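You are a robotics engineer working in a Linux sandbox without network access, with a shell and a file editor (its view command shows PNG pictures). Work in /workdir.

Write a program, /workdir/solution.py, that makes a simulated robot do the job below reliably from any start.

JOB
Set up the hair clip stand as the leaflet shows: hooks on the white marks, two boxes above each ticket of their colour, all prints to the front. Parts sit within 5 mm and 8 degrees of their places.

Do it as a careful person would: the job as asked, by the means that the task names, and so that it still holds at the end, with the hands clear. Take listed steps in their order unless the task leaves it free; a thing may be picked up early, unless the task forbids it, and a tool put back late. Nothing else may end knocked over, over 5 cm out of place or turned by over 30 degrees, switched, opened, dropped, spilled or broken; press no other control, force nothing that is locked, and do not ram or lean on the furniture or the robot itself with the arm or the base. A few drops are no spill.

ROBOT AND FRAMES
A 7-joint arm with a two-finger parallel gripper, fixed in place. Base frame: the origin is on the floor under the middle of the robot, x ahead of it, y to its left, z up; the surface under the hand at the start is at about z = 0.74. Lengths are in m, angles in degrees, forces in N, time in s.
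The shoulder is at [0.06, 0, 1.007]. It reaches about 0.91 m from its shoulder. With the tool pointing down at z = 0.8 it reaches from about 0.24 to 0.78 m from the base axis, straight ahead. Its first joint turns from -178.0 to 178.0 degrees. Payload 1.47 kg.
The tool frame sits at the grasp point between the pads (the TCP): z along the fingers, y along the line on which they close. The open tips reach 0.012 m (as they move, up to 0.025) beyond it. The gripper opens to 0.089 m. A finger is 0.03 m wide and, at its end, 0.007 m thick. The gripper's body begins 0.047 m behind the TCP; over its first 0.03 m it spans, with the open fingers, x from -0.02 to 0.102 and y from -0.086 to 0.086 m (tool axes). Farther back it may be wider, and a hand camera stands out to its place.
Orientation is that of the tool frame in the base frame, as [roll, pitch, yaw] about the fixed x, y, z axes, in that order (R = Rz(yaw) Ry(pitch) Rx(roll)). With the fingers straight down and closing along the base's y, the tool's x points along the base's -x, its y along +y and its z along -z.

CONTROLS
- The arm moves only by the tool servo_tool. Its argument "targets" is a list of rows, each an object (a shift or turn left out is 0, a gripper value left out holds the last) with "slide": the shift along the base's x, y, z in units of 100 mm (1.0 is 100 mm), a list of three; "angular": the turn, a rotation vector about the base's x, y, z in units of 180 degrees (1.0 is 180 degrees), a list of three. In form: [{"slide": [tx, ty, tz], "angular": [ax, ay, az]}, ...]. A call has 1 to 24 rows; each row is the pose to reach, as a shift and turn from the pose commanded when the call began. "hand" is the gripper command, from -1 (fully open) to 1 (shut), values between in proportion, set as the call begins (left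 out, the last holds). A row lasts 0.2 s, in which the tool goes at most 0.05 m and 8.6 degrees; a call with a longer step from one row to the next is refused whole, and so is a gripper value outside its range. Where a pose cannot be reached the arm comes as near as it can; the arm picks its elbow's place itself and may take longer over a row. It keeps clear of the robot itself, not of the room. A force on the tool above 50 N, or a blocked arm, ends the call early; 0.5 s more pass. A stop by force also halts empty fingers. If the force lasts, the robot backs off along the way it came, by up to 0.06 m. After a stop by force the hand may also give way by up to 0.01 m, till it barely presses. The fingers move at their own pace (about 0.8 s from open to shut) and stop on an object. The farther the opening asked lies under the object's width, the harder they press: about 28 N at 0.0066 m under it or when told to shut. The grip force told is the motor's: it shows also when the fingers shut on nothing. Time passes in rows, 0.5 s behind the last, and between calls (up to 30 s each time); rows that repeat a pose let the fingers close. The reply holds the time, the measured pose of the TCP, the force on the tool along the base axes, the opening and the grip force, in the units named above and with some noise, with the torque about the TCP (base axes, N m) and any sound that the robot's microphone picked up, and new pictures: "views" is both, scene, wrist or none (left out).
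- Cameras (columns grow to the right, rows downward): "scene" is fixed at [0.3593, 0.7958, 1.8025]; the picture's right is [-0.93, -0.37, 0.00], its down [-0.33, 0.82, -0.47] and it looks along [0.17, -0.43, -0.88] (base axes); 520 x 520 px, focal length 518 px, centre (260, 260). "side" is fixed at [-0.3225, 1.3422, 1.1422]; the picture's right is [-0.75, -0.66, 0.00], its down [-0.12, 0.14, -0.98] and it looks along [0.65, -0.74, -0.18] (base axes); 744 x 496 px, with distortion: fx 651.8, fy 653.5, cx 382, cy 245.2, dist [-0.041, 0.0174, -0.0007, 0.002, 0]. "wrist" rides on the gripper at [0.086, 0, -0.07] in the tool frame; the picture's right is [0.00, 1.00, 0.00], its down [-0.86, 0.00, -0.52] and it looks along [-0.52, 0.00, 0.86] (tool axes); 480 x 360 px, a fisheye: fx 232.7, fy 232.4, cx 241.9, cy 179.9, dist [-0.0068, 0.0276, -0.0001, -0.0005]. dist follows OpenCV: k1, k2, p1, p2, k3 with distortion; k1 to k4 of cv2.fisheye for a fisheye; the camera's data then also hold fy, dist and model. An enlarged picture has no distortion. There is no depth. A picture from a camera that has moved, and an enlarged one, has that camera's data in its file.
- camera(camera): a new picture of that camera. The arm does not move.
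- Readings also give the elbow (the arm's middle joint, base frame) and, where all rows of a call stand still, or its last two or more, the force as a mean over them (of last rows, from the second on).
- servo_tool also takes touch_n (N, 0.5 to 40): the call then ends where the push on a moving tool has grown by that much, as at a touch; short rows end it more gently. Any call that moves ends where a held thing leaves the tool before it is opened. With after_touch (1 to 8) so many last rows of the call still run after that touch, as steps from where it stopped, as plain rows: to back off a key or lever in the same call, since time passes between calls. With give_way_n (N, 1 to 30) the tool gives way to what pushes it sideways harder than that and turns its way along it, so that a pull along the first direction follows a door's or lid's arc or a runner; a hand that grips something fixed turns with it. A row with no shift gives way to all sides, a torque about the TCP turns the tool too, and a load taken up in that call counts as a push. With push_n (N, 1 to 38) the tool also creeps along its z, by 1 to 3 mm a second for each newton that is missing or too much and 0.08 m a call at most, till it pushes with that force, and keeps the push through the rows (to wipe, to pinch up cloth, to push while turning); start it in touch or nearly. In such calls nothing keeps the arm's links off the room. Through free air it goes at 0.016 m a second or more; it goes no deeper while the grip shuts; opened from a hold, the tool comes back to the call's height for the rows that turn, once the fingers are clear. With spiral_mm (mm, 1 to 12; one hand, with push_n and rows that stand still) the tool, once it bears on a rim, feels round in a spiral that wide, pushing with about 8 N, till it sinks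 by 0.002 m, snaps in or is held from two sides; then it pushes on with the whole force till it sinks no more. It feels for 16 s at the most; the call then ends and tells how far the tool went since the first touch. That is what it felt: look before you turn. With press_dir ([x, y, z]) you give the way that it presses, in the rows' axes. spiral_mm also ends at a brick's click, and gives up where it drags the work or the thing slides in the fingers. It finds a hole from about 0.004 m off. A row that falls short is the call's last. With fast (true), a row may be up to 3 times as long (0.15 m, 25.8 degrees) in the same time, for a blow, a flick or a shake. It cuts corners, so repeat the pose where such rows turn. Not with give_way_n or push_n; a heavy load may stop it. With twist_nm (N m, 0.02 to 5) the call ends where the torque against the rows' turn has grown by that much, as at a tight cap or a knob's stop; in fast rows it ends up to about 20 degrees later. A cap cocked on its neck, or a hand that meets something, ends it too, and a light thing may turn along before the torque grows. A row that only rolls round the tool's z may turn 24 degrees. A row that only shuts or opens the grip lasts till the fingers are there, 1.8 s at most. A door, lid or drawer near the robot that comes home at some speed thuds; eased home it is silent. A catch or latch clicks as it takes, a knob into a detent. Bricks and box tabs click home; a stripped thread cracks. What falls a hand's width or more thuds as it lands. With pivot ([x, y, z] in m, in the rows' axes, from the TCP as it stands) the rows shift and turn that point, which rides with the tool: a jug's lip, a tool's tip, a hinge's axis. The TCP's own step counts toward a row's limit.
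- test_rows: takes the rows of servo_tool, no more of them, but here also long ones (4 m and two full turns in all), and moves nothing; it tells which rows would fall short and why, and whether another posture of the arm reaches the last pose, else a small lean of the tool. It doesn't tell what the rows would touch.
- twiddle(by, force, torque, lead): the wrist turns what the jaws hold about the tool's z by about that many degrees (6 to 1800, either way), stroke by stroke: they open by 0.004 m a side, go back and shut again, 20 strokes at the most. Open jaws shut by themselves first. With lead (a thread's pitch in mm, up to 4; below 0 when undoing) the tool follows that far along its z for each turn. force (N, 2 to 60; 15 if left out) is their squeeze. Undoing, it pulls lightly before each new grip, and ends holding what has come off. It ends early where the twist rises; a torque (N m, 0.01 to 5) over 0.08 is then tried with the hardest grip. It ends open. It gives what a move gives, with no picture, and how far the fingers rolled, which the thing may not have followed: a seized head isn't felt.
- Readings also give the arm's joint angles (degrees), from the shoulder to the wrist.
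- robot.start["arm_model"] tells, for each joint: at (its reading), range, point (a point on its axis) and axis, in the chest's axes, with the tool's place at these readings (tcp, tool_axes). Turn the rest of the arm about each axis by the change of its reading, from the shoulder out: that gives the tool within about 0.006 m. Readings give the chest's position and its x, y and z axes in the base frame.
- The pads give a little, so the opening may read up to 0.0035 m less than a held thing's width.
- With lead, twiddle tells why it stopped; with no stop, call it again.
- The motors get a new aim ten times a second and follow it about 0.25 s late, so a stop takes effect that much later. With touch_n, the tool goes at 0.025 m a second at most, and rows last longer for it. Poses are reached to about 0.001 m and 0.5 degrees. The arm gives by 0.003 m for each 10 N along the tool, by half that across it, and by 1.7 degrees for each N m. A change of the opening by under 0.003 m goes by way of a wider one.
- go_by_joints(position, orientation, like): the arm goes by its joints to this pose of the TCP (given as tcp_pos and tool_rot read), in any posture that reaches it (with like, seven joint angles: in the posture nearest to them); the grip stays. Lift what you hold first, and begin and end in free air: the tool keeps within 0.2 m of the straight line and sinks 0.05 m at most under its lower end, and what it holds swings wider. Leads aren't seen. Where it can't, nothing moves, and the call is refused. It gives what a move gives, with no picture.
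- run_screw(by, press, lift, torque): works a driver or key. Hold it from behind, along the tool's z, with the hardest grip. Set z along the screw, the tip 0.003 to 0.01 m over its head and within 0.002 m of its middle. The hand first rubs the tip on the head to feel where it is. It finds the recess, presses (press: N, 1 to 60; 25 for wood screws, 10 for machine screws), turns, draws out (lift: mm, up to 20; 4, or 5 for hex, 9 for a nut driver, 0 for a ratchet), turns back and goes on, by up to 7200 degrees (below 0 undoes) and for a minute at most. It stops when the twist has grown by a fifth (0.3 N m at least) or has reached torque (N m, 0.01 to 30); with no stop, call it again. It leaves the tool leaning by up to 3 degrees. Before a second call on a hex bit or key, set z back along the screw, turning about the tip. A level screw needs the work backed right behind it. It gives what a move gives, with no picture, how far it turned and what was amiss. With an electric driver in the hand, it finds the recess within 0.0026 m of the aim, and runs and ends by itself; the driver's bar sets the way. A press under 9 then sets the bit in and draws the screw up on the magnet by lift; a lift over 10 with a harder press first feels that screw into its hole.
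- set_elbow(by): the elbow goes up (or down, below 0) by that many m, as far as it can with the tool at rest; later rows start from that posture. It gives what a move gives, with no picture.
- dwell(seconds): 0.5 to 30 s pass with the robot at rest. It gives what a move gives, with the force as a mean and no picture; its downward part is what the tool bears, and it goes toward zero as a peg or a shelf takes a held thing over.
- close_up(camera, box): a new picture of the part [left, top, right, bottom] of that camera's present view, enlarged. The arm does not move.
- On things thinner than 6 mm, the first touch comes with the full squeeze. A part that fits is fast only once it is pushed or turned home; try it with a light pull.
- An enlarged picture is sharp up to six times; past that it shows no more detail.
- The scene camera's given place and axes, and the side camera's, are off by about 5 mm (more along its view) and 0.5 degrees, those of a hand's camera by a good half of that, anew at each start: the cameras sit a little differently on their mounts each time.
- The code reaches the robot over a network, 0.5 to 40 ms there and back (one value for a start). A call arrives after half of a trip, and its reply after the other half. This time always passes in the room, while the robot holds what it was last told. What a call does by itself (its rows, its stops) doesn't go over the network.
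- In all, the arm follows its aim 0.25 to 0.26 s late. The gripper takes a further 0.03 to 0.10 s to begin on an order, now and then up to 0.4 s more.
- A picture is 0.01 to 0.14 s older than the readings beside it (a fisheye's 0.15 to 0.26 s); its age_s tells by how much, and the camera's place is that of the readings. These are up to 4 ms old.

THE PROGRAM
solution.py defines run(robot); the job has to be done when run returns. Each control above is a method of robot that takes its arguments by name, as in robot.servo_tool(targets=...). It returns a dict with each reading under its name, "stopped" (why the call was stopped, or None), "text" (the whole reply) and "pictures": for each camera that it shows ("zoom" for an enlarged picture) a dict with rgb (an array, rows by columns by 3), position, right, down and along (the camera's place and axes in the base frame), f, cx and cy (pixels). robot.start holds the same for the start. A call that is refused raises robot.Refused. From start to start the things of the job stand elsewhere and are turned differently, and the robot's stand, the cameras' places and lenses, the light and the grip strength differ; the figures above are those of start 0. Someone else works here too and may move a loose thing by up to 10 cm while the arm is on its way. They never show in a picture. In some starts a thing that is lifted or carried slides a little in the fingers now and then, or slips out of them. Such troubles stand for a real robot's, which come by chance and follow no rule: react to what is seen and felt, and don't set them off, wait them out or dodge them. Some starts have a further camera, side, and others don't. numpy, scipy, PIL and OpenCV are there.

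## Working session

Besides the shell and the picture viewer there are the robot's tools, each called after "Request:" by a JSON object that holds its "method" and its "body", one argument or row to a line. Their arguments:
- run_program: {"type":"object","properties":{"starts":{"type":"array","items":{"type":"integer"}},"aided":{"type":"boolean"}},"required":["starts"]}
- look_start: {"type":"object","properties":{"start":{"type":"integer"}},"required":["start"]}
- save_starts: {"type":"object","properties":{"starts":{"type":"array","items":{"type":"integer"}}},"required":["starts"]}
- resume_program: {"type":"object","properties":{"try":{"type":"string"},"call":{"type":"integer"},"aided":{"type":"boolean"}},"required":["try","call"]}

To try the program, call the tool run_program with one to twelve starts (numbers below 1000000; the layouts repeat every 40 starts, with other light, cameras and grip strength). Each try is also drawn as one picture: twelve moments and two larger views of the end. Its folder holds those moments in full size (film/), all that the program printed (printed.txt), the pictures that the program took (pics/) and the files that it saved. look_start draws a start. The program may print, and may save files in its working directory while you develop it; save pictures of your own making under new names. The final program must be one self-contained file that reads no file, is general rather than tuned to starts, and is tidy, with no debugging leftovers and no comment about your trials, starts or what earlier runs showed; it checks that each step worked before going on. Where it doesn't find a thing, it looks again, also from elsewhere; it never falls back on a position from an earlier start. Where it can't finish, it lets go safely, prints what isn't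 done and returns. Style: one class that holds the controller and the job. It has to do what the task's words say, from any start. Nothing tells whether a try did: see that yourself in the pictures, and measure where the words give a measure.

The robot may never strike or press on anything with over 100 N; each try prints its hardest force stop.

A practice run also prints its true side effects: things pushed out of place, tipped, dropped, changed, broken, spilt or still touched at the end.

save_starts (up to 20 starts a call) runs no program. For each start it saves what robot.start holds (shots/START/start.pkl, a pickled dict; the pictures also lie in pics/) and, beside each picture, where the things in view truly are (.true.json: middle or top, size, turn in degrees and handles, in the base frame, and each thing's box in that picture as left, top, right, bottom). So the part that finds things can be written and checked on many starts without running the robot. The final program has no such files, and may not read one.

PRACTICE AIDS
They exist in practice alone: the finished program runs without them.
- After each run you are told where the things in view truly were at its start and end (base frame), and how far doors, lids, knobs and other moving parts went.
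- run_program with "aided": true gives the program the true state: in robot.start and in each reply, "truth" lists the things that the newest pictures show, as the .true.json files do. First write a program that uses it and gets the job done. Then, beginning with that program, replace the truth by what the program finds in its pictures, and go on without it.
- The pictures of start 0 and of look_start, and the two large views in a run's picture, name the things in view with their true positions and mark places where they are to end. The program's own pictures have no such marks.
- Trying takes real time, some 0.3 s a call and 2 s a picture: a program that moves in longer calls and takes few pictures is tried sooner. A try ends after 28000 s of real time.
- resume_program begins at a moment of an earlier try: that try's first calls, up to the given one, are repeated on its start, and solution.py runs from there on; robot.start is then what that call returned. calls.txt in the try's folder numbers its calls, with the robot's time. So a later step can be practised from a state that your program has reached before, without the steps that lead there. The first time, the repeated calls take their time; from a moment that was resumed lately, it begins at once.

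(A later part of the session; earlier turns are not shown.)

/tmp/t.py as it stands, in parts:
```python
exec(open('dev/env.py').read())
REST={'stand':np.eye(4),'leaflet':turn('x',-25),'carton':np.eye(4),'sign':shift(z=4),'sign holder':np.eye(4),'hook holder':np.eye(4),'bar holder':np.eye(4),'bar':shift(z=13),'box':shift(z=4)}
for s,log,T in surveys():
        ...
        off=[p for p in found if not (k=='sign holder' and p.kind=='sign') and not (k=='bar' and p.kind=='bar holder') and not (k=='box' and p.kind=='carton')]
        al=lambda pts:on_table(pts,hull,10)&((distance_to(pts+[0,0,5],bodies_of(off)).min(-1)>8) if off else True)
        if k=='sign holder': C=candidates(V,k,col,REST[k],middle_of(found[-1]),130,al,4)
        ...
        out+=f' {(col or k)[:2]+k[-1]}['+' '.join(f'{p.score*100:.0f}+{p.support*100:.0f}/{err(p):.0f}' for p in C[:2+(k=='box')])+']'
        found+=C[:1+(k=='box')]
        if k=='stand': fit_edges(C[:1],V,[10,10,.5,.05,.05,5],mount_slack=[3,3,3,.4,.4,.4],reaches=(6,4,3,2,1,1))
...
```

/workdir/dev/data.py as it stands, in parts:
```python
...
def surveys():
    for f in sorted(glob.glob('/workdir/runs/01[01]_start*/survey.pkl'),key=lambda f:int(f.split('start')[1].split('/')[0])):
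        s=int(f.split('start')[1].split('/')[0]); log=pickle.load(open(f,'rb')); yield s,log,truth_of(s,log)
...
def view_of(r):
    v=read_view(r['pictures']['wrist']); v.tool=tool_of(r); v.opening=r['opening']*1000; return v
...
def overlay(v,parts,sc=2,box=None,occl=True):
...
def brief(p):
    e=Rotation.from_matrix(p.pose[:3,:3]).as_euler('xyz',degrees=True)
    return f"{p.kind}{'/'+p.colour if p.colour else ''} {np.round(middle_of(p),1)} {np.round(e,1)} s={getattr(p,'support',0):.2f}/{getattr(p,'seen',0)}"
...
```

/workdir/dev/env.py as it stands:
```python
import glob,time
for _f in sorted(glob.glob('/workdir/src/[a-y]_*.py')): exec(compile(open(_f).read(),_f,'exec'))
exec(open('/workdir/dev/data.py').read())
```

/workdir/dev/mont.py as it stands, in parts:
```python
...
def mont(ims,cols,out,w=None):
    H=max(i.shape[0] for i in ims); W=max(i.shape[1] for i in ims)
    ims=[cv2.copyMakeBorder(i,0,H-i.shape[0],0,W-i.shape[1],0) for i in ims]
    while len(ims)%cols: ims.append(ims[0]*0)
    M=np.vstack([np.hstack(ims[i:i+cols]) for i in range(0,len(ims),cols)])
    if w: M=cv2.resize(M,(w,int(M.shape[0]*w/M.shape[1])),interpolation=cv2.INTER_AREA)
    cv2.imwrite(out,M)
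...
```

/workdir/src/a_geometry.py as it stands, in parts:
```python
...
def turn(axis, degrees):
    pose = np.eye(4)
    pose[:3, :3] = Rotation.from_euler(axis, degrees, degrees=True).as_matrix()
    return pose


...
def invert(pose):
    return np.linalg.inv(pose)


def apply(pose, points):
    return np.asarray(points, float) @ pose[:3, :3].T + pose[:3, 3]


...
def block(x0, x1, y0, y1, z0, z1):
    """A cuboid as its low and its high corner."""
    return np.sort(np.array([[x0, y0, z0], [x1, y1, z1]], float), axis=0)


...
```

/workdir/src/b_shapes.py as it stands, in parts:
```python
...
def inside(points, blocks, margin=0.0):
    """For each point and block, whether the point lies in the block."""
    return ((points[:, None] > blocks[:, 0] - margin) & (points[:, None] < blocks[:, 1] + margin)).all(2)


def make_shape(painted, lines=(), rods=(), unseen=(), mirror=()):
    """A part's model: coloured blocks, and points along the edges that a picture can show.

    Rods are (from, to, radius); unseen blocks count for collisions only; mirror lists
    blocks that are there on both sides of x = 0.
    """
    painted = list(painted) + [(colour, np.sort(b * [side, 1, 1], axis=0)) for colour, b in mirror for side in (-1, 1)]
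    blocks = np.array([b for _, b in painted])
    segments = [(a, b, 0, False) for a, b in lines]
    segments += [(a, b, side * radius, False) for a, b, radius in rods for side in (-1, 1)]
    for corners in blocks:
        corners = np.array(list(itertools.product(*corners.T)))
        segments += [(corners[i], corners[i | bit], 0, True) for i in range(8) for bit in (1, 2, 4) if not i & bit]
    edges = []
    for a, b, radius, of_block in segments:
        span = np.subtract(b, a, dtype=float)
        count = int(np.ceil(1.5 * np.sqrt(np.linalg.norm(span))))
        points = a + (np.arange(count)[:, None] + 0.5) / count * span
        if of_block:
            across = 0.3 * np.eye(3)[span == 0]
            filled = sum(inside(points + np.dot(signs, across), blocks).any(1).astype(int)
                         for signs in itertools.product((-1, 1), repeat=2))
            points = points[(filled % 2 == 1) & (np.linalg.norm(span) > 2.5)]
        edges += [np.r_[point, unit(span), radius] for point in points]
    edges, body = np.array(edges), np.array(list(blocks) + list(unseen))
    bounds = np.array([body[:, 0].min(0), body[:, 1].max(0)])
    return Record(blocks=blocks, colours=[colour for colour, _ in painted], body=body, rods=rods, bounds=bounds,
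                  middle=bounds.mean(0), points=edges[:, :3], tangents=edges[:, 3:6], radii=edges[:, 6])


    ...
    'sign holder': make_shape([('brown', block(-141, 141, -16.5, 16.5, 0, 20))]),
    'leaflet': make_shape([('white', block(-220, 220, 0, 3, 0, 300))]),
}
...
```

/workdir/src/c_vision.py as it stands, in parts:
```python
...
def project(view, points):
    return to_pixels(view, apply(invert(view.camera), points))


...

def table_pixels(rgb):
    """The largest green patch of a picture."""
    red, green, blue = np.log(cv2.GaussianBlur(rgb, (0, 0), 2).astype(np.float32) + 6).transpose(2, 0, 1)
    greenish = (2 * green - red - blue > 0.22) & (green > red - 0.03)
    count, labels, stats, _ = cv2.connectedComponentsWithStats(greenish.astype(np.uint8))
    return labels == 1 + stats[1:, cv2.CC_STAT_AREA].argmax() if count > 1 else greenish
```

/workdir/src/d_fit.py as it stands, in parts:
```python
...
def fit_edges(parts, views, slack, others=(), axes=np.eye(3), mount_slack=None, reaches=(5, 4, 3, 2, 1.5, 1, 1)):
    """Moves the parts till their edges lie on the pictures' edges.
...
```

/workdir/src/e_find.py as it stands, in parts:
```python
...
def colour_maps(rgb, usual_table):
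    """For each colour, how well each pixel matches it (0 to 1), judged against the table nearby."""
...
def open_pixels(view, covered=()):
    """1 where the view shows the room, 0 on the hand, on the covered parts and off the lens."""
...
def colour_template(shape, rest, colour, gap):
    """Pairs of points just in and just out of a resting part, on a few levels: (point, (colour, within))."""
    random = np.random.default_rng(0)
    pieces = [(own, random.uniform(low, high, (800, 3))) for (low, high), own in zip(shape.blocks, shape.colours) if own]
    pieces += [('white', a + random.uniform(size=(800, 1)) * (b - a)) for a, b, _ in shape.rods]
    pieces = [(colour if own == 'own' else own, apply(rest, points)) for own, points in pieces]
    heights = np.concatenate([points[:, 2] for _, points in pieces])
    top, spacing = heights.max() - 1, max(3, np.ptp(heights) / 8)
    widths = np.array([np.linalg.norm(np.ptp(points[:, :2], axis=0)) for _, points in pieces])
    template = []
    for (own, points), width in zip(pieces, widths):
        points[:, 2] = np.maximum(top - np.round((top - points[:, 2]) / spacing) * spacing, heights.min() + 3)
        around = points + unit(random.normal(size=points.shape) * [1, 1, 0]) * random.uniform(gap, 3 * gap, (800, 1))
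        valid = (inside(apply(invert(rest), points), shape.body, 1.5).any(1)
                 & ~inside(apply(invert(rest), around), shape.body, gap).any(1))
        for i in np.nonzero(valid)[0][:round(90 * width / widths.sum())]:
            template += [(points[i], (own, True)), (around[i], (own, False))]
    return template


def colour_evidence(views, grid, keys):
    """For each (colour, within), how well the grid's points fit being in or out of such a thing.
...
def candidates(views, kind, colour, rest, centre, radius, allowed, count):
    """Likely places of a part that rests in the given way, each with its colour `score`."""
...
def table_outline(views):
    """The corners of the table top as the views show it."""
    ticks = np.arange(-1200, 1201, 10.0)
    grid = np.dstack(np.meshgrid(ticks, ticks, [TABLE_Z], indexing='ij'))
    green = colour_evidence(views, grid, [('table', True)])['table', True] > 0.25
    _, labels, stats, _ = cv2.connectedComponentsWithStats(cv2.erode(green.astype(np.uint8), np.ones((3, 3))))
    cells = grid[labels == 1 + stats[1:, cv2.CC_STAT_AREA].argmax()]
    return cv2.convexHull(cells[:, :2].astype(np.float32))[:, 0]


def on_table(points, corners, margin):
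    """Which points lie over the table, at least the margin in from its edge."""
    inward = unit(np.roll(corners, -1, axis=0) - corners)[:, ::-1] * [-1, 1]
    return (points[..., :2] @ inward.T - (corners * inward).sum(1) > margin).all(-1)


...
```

```bash
cd /workdir; python3 - <<'E'
s=open('src/c_vision.py').read()
a=s.index("def table_pixels")
s=s[:a]+'''def large_patches(mask, least_area):
    _, labels, stats, _ = cv2.connectedComponentsWithStats(mask.astype(np.uint8))
    return mask & (stats[labels, cv2.CC_STAT_AREA] > least_area)


def table_pixels(rgb):
    """The large green patches of a picture."""
    red, green, blue = np.log(cv2.GaussianBlur(rgb, (0, 0), 2).astype(np.float32) + 6).transpose(2, 0, 1)
    return large_patches((2 * green - red - blue > 0.2) & (green > red - 0.03), 0.015 * red.size)


'''
open('src/c_vision.py','w').write(s)
s=open('src/e_find.py').read()
a=s.index("    green = colour_evidence"); b=s.index("def on_table")
s=s[:a]+'''    green = colour_evidence(views, grid, [('table', True)])['table', True] > 0.3
    cells = grid[large_patches(cv2.erode(green.astype(np.uint8), np.ones((3, 3))) > 0, 100)]
    return cv2.convexHull(cells[:, :2].astype(np.float32))[:, 0]


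'''+s[b:]
open('src/e_find.py','w').write(s)
E
cat > /tmp/t2.py <<'E'
exec(open('dev/env.py').read())
ims=[]
for s,log,T in surveys():
    if s not in (0,7,17,23,25,34): continue
    V=[view_of(r) for r in log]
    for v in V: v.colours=colour_maps(v.rgb,[70,85,75]); v.open=open_pixels(v)
    hull=table_outline(V); c=(hull.min(0)+hull.max(0))/2; rad=np.ptp(hull,axis=0).max()/2
    C=candidates(V,'leaflet',None,turn('x',-25),c,rad,lambda p:on_table(p,hull,10),4)
    for p in C: fit_edges([p],V,[20,20,1,.5,.1,5],reaches=(20,15,10,6,4,2,1.5))
    C.sort(key=lambda p:-p.score-p.support); print(s,[brief(p) for p in C[:2]])
    for k in (1,):
        im=overlay(V[k],C[:1],1.3)
        H=np.concatenate([np.linspace(a,b,10) for a,b in zip(hull,np.roll(hull,-1,0))]); cv2.polylines(im,[(project(V[k],np.c_[H,H[:,0]*0+740])*1.3).astype(np.int32)],True,(255,255,0)); ims.append(im)
mont(ims,3,'v/m.png')
E
python3 /tmp/t2.py
```

```text
0 ['leaflet [706.3 318.7 874.7] [-24.9  -0.3  88.8] s=0.24/633', 'leaflet [534.  246.9 875.2] [-25.3   0.    6.2] s=0.28/518']
7 ['leaflet [672.5 413.8 875.2] [-25.    0.1  97.4] s=0.29/596', 'leaflet [677.1 470.8 874.6] [-25.    0.1  96. ] s=0.33/572']
17 ['leaflet [635.  435.8 875.4] [-25.    0.2 103. ] s=0.29/501', 'leaflet [637.4 404.4 875.8] [-24.9   0.7 103.1] s=0.28/515']
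23 ['leaflet [478.2 343.6 874.8] [-25.4  -0.  179. ] s=0.27/556', 'leaflet [482.5 313.3 873.5] [-24.    0.1  -1.3] s=0.26/529']
25 ['leaflet [516.  384.4 875.7] [-25.2  -0.5 104.5] s=0.28/621', 'leaflet [549.  300.8 875.1] [-25.   -0.2 101.4] s=0.27/659']
34 ['leaflet [ 523.6 -599.4  875.1] [-24.8  -0.    9.8] s=0.32/492', 'leaflet [ 462.5 -590.3  875.8] [-24.5  -0.1   8. ] s=0.27/554']
```

View /workdir/v/m.png

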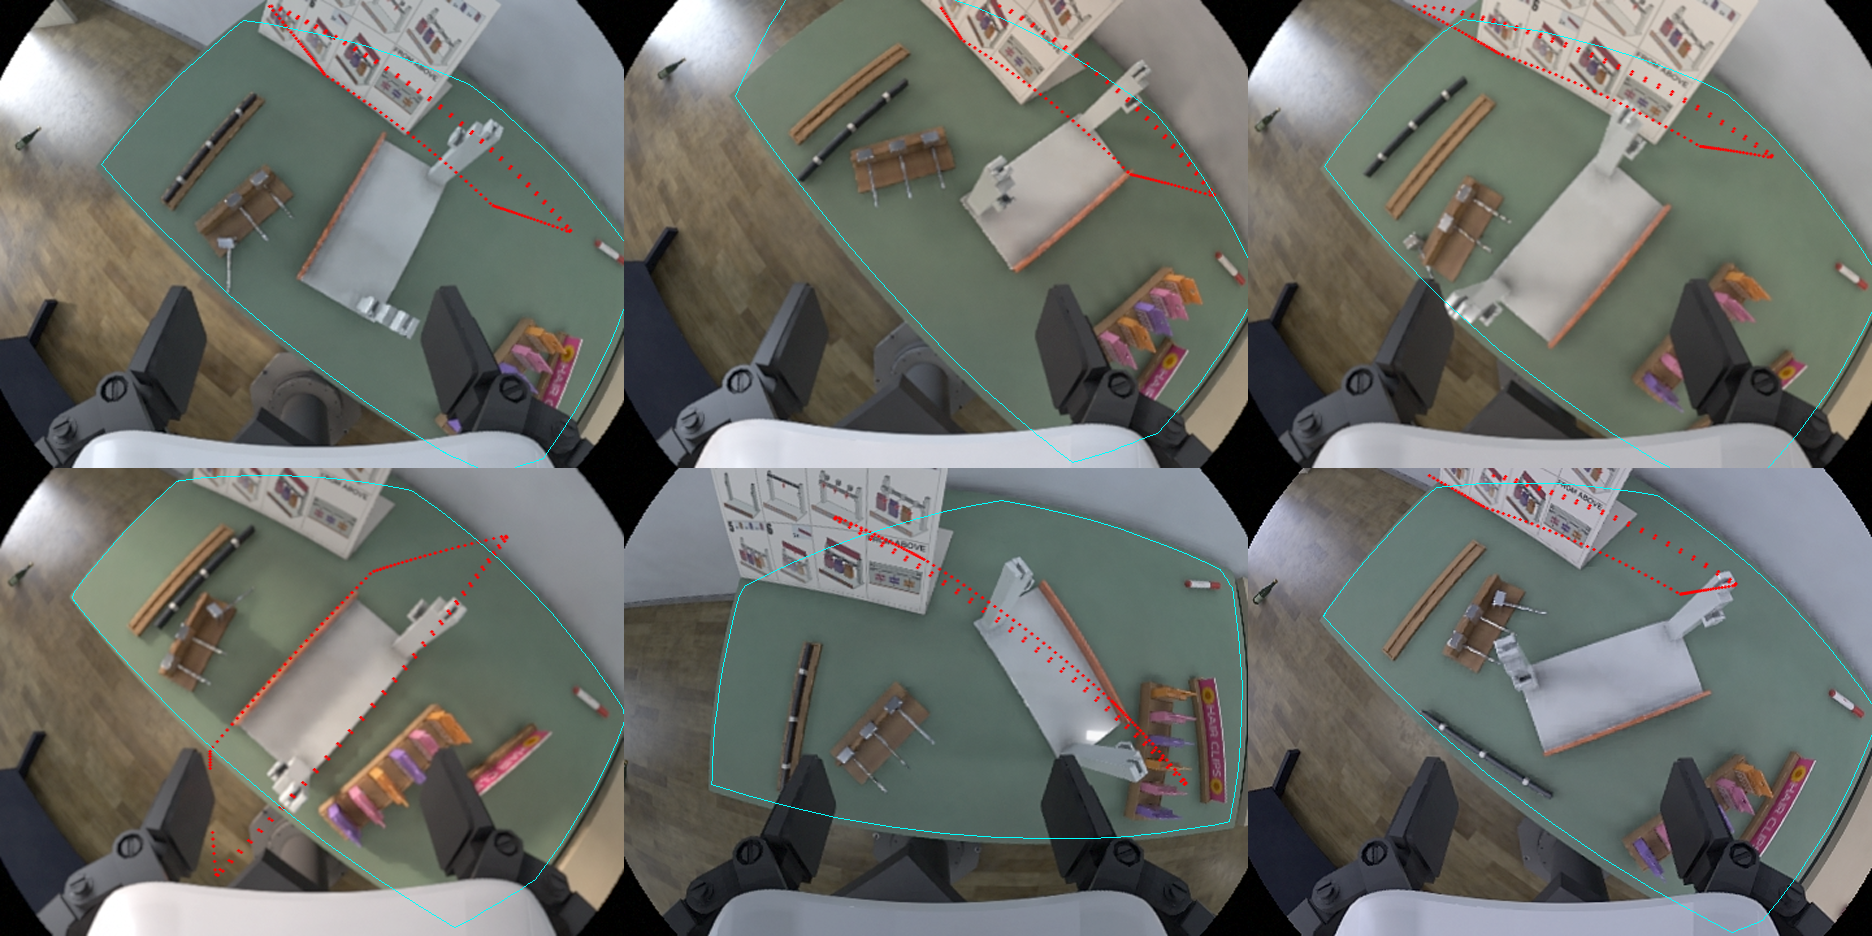

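```bash
cd /workdir; python3 - <<'E'
s=open('src/b_shapes.py').read()
s=s.replace("""    'leaflet': make_shape([('white', block(-220, 220, 0, 3, 0, 300))]),""","""    'leaflet': make_shape([('white', block(-220, 220, -15, 15, 0, 4))],
                          unseen=[block(-230, 230, 21 * k - 22, 150, 0, 47 * (k + 1)) for k in range(6)]),""")
s=s.replace("""    bounds = np.array([body[:, 0].min(0), body[:, 1].max(0)])
    return Record(blocks=blocks, colours=[colour for colour, _ in painted], body=body, rods=rods, bounds=bounds,
                  middle=bounds.mean(0), points""","""    middle = (edges[:, :3].min(0) + edges[:, :3].max(0)) / 2
    return Record(blocks=blocks, colours=[colour for colour, _ in painted], body=body, rods=rods,
                  middle=middle, points""")
open('src/b_shapes.py','w').write(s)
s=open('src/e_find.py').read()
s=s.replace("& ~inside(apply(invert(rest), around), shape.body, gap).any(1))","& ~inside(apply(invert(rest), around), shape.body, gap).any(1))")
open('src/e_find.py','w').write(s)
E
sed -i "s/'leaflet':turn('x',-25)/'leaflet':np.eye(4)/; s/al=lambda pts:on_table(pts,hull,10)/al=lambda pts:on_table(pts,hull,-40 if k=='leaflet' else -10)/" /tmp/t.py
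sed -i "s/        found+=C\[:1+(k=='box')\]/        found+=C[:1+(k=='box')]\n        if k=='leaflet': out+=brief(C[0])[7:40]/" /tmp/t.py
python3 /tmp/t.py 0 | sed -E 's/ (can|sir|pux|pix)\[[^]]*\]//g'
```

```text
Traceback (most recent call last):
  File "/tmp/t.py", line 13, in <module>
    else: C=candidates(V,k,col,REST[k],c,rad,al,4 if k!='box' else 6)
            ~~~~~~~~~~^^^^^^^^^^^^^^^^^^^^^^^^^^^^^^^^^^^^^^^^^^^^^^^
  File "/workdir/src/e_find.py", line 112, in candidates
    (score, pose), = colour_search(views, fine, pose[:2, 3], 14, 2, yaws, 1, allowed)
                     ~~~~~~~~~~~~~^^^^^^^^^^^^^^^^^^^^^^^^^^^^^^^^^^^^^^^^^^^^^^^^^^^
  File "/workdir/src/e_find.py", line 82, in colour_search
    half, rim = int(radius / step), int(np.hypot(points[:, 0], points[:, 1]).max() / step) + 2
                                                 ~~~~~~^^^^^^
IndexError: too many indices for array: array is 1-dimensional, but 2 were indexed
```

```bash
cd /workdir; python3 - <<'E'
s=open('src/b_shapes.py').read()
s=s.replace("""def make_shape(painted, lines=(), rods=(), unseen=(), mirror=()):""","""def make_shape(painted, mirror=(), lines=(), rods=(), unseen=()):""")
s=s.replace("""    Rods are (from, to, radius); unseen blocks count for collisions only; mirror lists
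    blocks that are there on both sides of x = 0.""","""    mirror lists blocks that are there on both sides of x = 0, rods are (from, to, radius),
    and unseen blocks count for collisions only.""")
open('src/b_shapes.py','w').write(s)
s=open('src/e_find.py').read()
s=s.replace("""        valid = (inside(apply(invert(rest), points), shape.body, 1.5).any(1)
                 & ~inside(apply(invert(rest), around), shape.body, gap).any(1))""","""        valid = (inside(apply(invert(rest), points), solid, 1.5).any(1)
                 & ~inside(apply(invert(rest), around), solid, gap).any(1))""")
s=s.replace("""    template = []
    for (own, points), width""","""    template, solid = [], shape.body if shape.rods else shape.blocks
    for (own, points), width""")
open('src/e_find.py','w').write(s)
E
python3 /tmp/t.py 0 | sed -E 's/ (can|sir|pux|pix)\[[^]]*\]//g'
```

```text
0: std[89+75/2 57+40/25] let[73+75/-1 65+66/-1] [787.4 547.4 744.7] [  0.   -0.  sin[59+66/3 54+50/33] hor[112+65/4] bar[100+85/-1 73+69/-1] bar[57+77/5 48+50/18] orx[65+77/1 66+55/8] 6s
1: std[108+65/4 44+35/24] let[68+71/-1 70+69/-1] [751.8 543.7 743.2] [  0.    0.  sin[73+74/2 66+57/13] hor[121+60/3 83+41/37] bar[80+64/-1 58+56/-1] bar[81+85/3 70+62/18] orx[60+58/3 41+71/4 53+47/11] 7s
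4: std[104+83/4 65+46/17] let[79+72/-1 73+74/-1] [645.5 569.6 741.9] [  0.   -0.  sin[70+75/4 65+48/28] hor[110+62/5 77+62/34] bar[132+95/-1 105+77/-1] bar[68+83/6 55+55/24] orx[71+61/6 59+54/17 44+63/3] 7s
7: std[94+66/4 62+52/11] let[77+77/-1 77+75/-1] [718.9 664.9 743. ] [-0.   0.  8 sin[39+63/5 34+36/20] hor[114+58/3 75+40/29] bar[123+84/-1 97+72/-1] bar[91+85/3 74+64/23] orx[76+61/2 48+55/7 55+41/24] 8s
17: std[85+74/4 53+36/47] let[75+67/-1 64+65/-1] [669.7 527.5 743. ] [  0.   -0.  sin[61+75/1 59+43/20] hor[110+63/2 81+55/33] bar[135+91/-1 107+70/-1] bar[82+81/3 68+56/46] orx[67+64/2 54+65/1 59+54/10] 7s
18: std[91+75/2 59+41/18] let[69+74/-1 66+70/-1] [ 985.8 -160.3  741.4] [   0.    sin[66+68/2 63+48/29] hor[117+56/1 81+37/44] bar[133+93/-1 105+67/-1] bar[63+79/3 50+53/24] orx[72+62/2 46+67/2 52+43/16] 8s
21: std[88+83/2 61+51/16] let[81+78/-1 80+74/-1] [699.5 553.8 742.6] [  0.  -0. - sin[79+78/1 76+64/25] hor[125+63/-1 82+47/-1] bar[128+95/-1 100+78/-1] bar[64+88/3 54+74/6] orx[89+67/2 57+69/3 62+61/14] 7s
23: std[97+79/1 65+33/35] let[71+73/-1 60+67/-1] [682.5 676.1 739.3] [  0.   -0.  sin[71+72/2 64+41/44] hor[108+64/1 83+57/31] bar[110+78/-1 83+73/-1] bar[70+85/1 65+65/17] orx[87+67/4 71+66/1] 7s
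25: std[93+79/4 55+34/38] let[74+75/-1 68+62/-1] [342.1 719.7 741.5] [  0.  -0. - sin[43+78/2 39+57/27] hor[113+75/1 77+55/34] bar[117+83/1 90+74/28] bar[64+84/1 43+65/45] orx[60+80/2 64+74/2 45+50/13] 7s
30: std[94+76/4 65+26/41] let[76+69/-1 67+58/-1] [248.8 808.2 742.2] [  0.   0. - sin[74+80/0 74+66/19] hor[122+67/1 88+46/27] bar[100+79/2 75+65/30] bar[62+81/2 50+53/1098] orx[77+62/1 49+73/0 57+52/11] 7s
31: std[103+80/1 62+37/21] let[71+74/-1 65+67/-1] [693.4 603.7 738.7] [  0.   -0.  sin[72+68/2 65+60/18] hor[119+60/0 85+45/59] bar[134+87/1 107+74/8] bar[91+75/3 76+57/13] orx[66+60/1 42+71/4 58+50/8] 7s
34: std[96+79/3 39+44/25] let[74+80/-1 73+77/-1] [ 716.4 -639.   740.8] [-0.  -0. sin[73+87/1 69+62/18] hor[123+71/-1 72+52/-1] bar[128+96/-1 101+74/-1] bar[86+92/2 75+73/18] orx[84+83/1 57+73/1 60+48/14] 7s
35: std[93+79/0 56+47/22] let[73+77/-1 70+65/-1] [744.  550.  743.6] [-0.   0.  8 sin[76+82/3 74+70/35] hor[120+67/3 87+43/59] bar[132+95/3 105+87/14] bar[89+83/4 74+53/54] orx[70+78/2 73+70/3 52+49/16] 7s
37: std[75+66/5 55+50/10] let[78+76/-1 72+78/-1] [ 598.6 -663.9  743.4] [  0.     sin[72+70/2 75+53/15] hor[119+64/-1 81+54/-1] bar[131+94/-1 103+80/-1] bar[64+84/4 57+60/20] orx[66+73/3 57+65/1 54+36/18] 7s
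```

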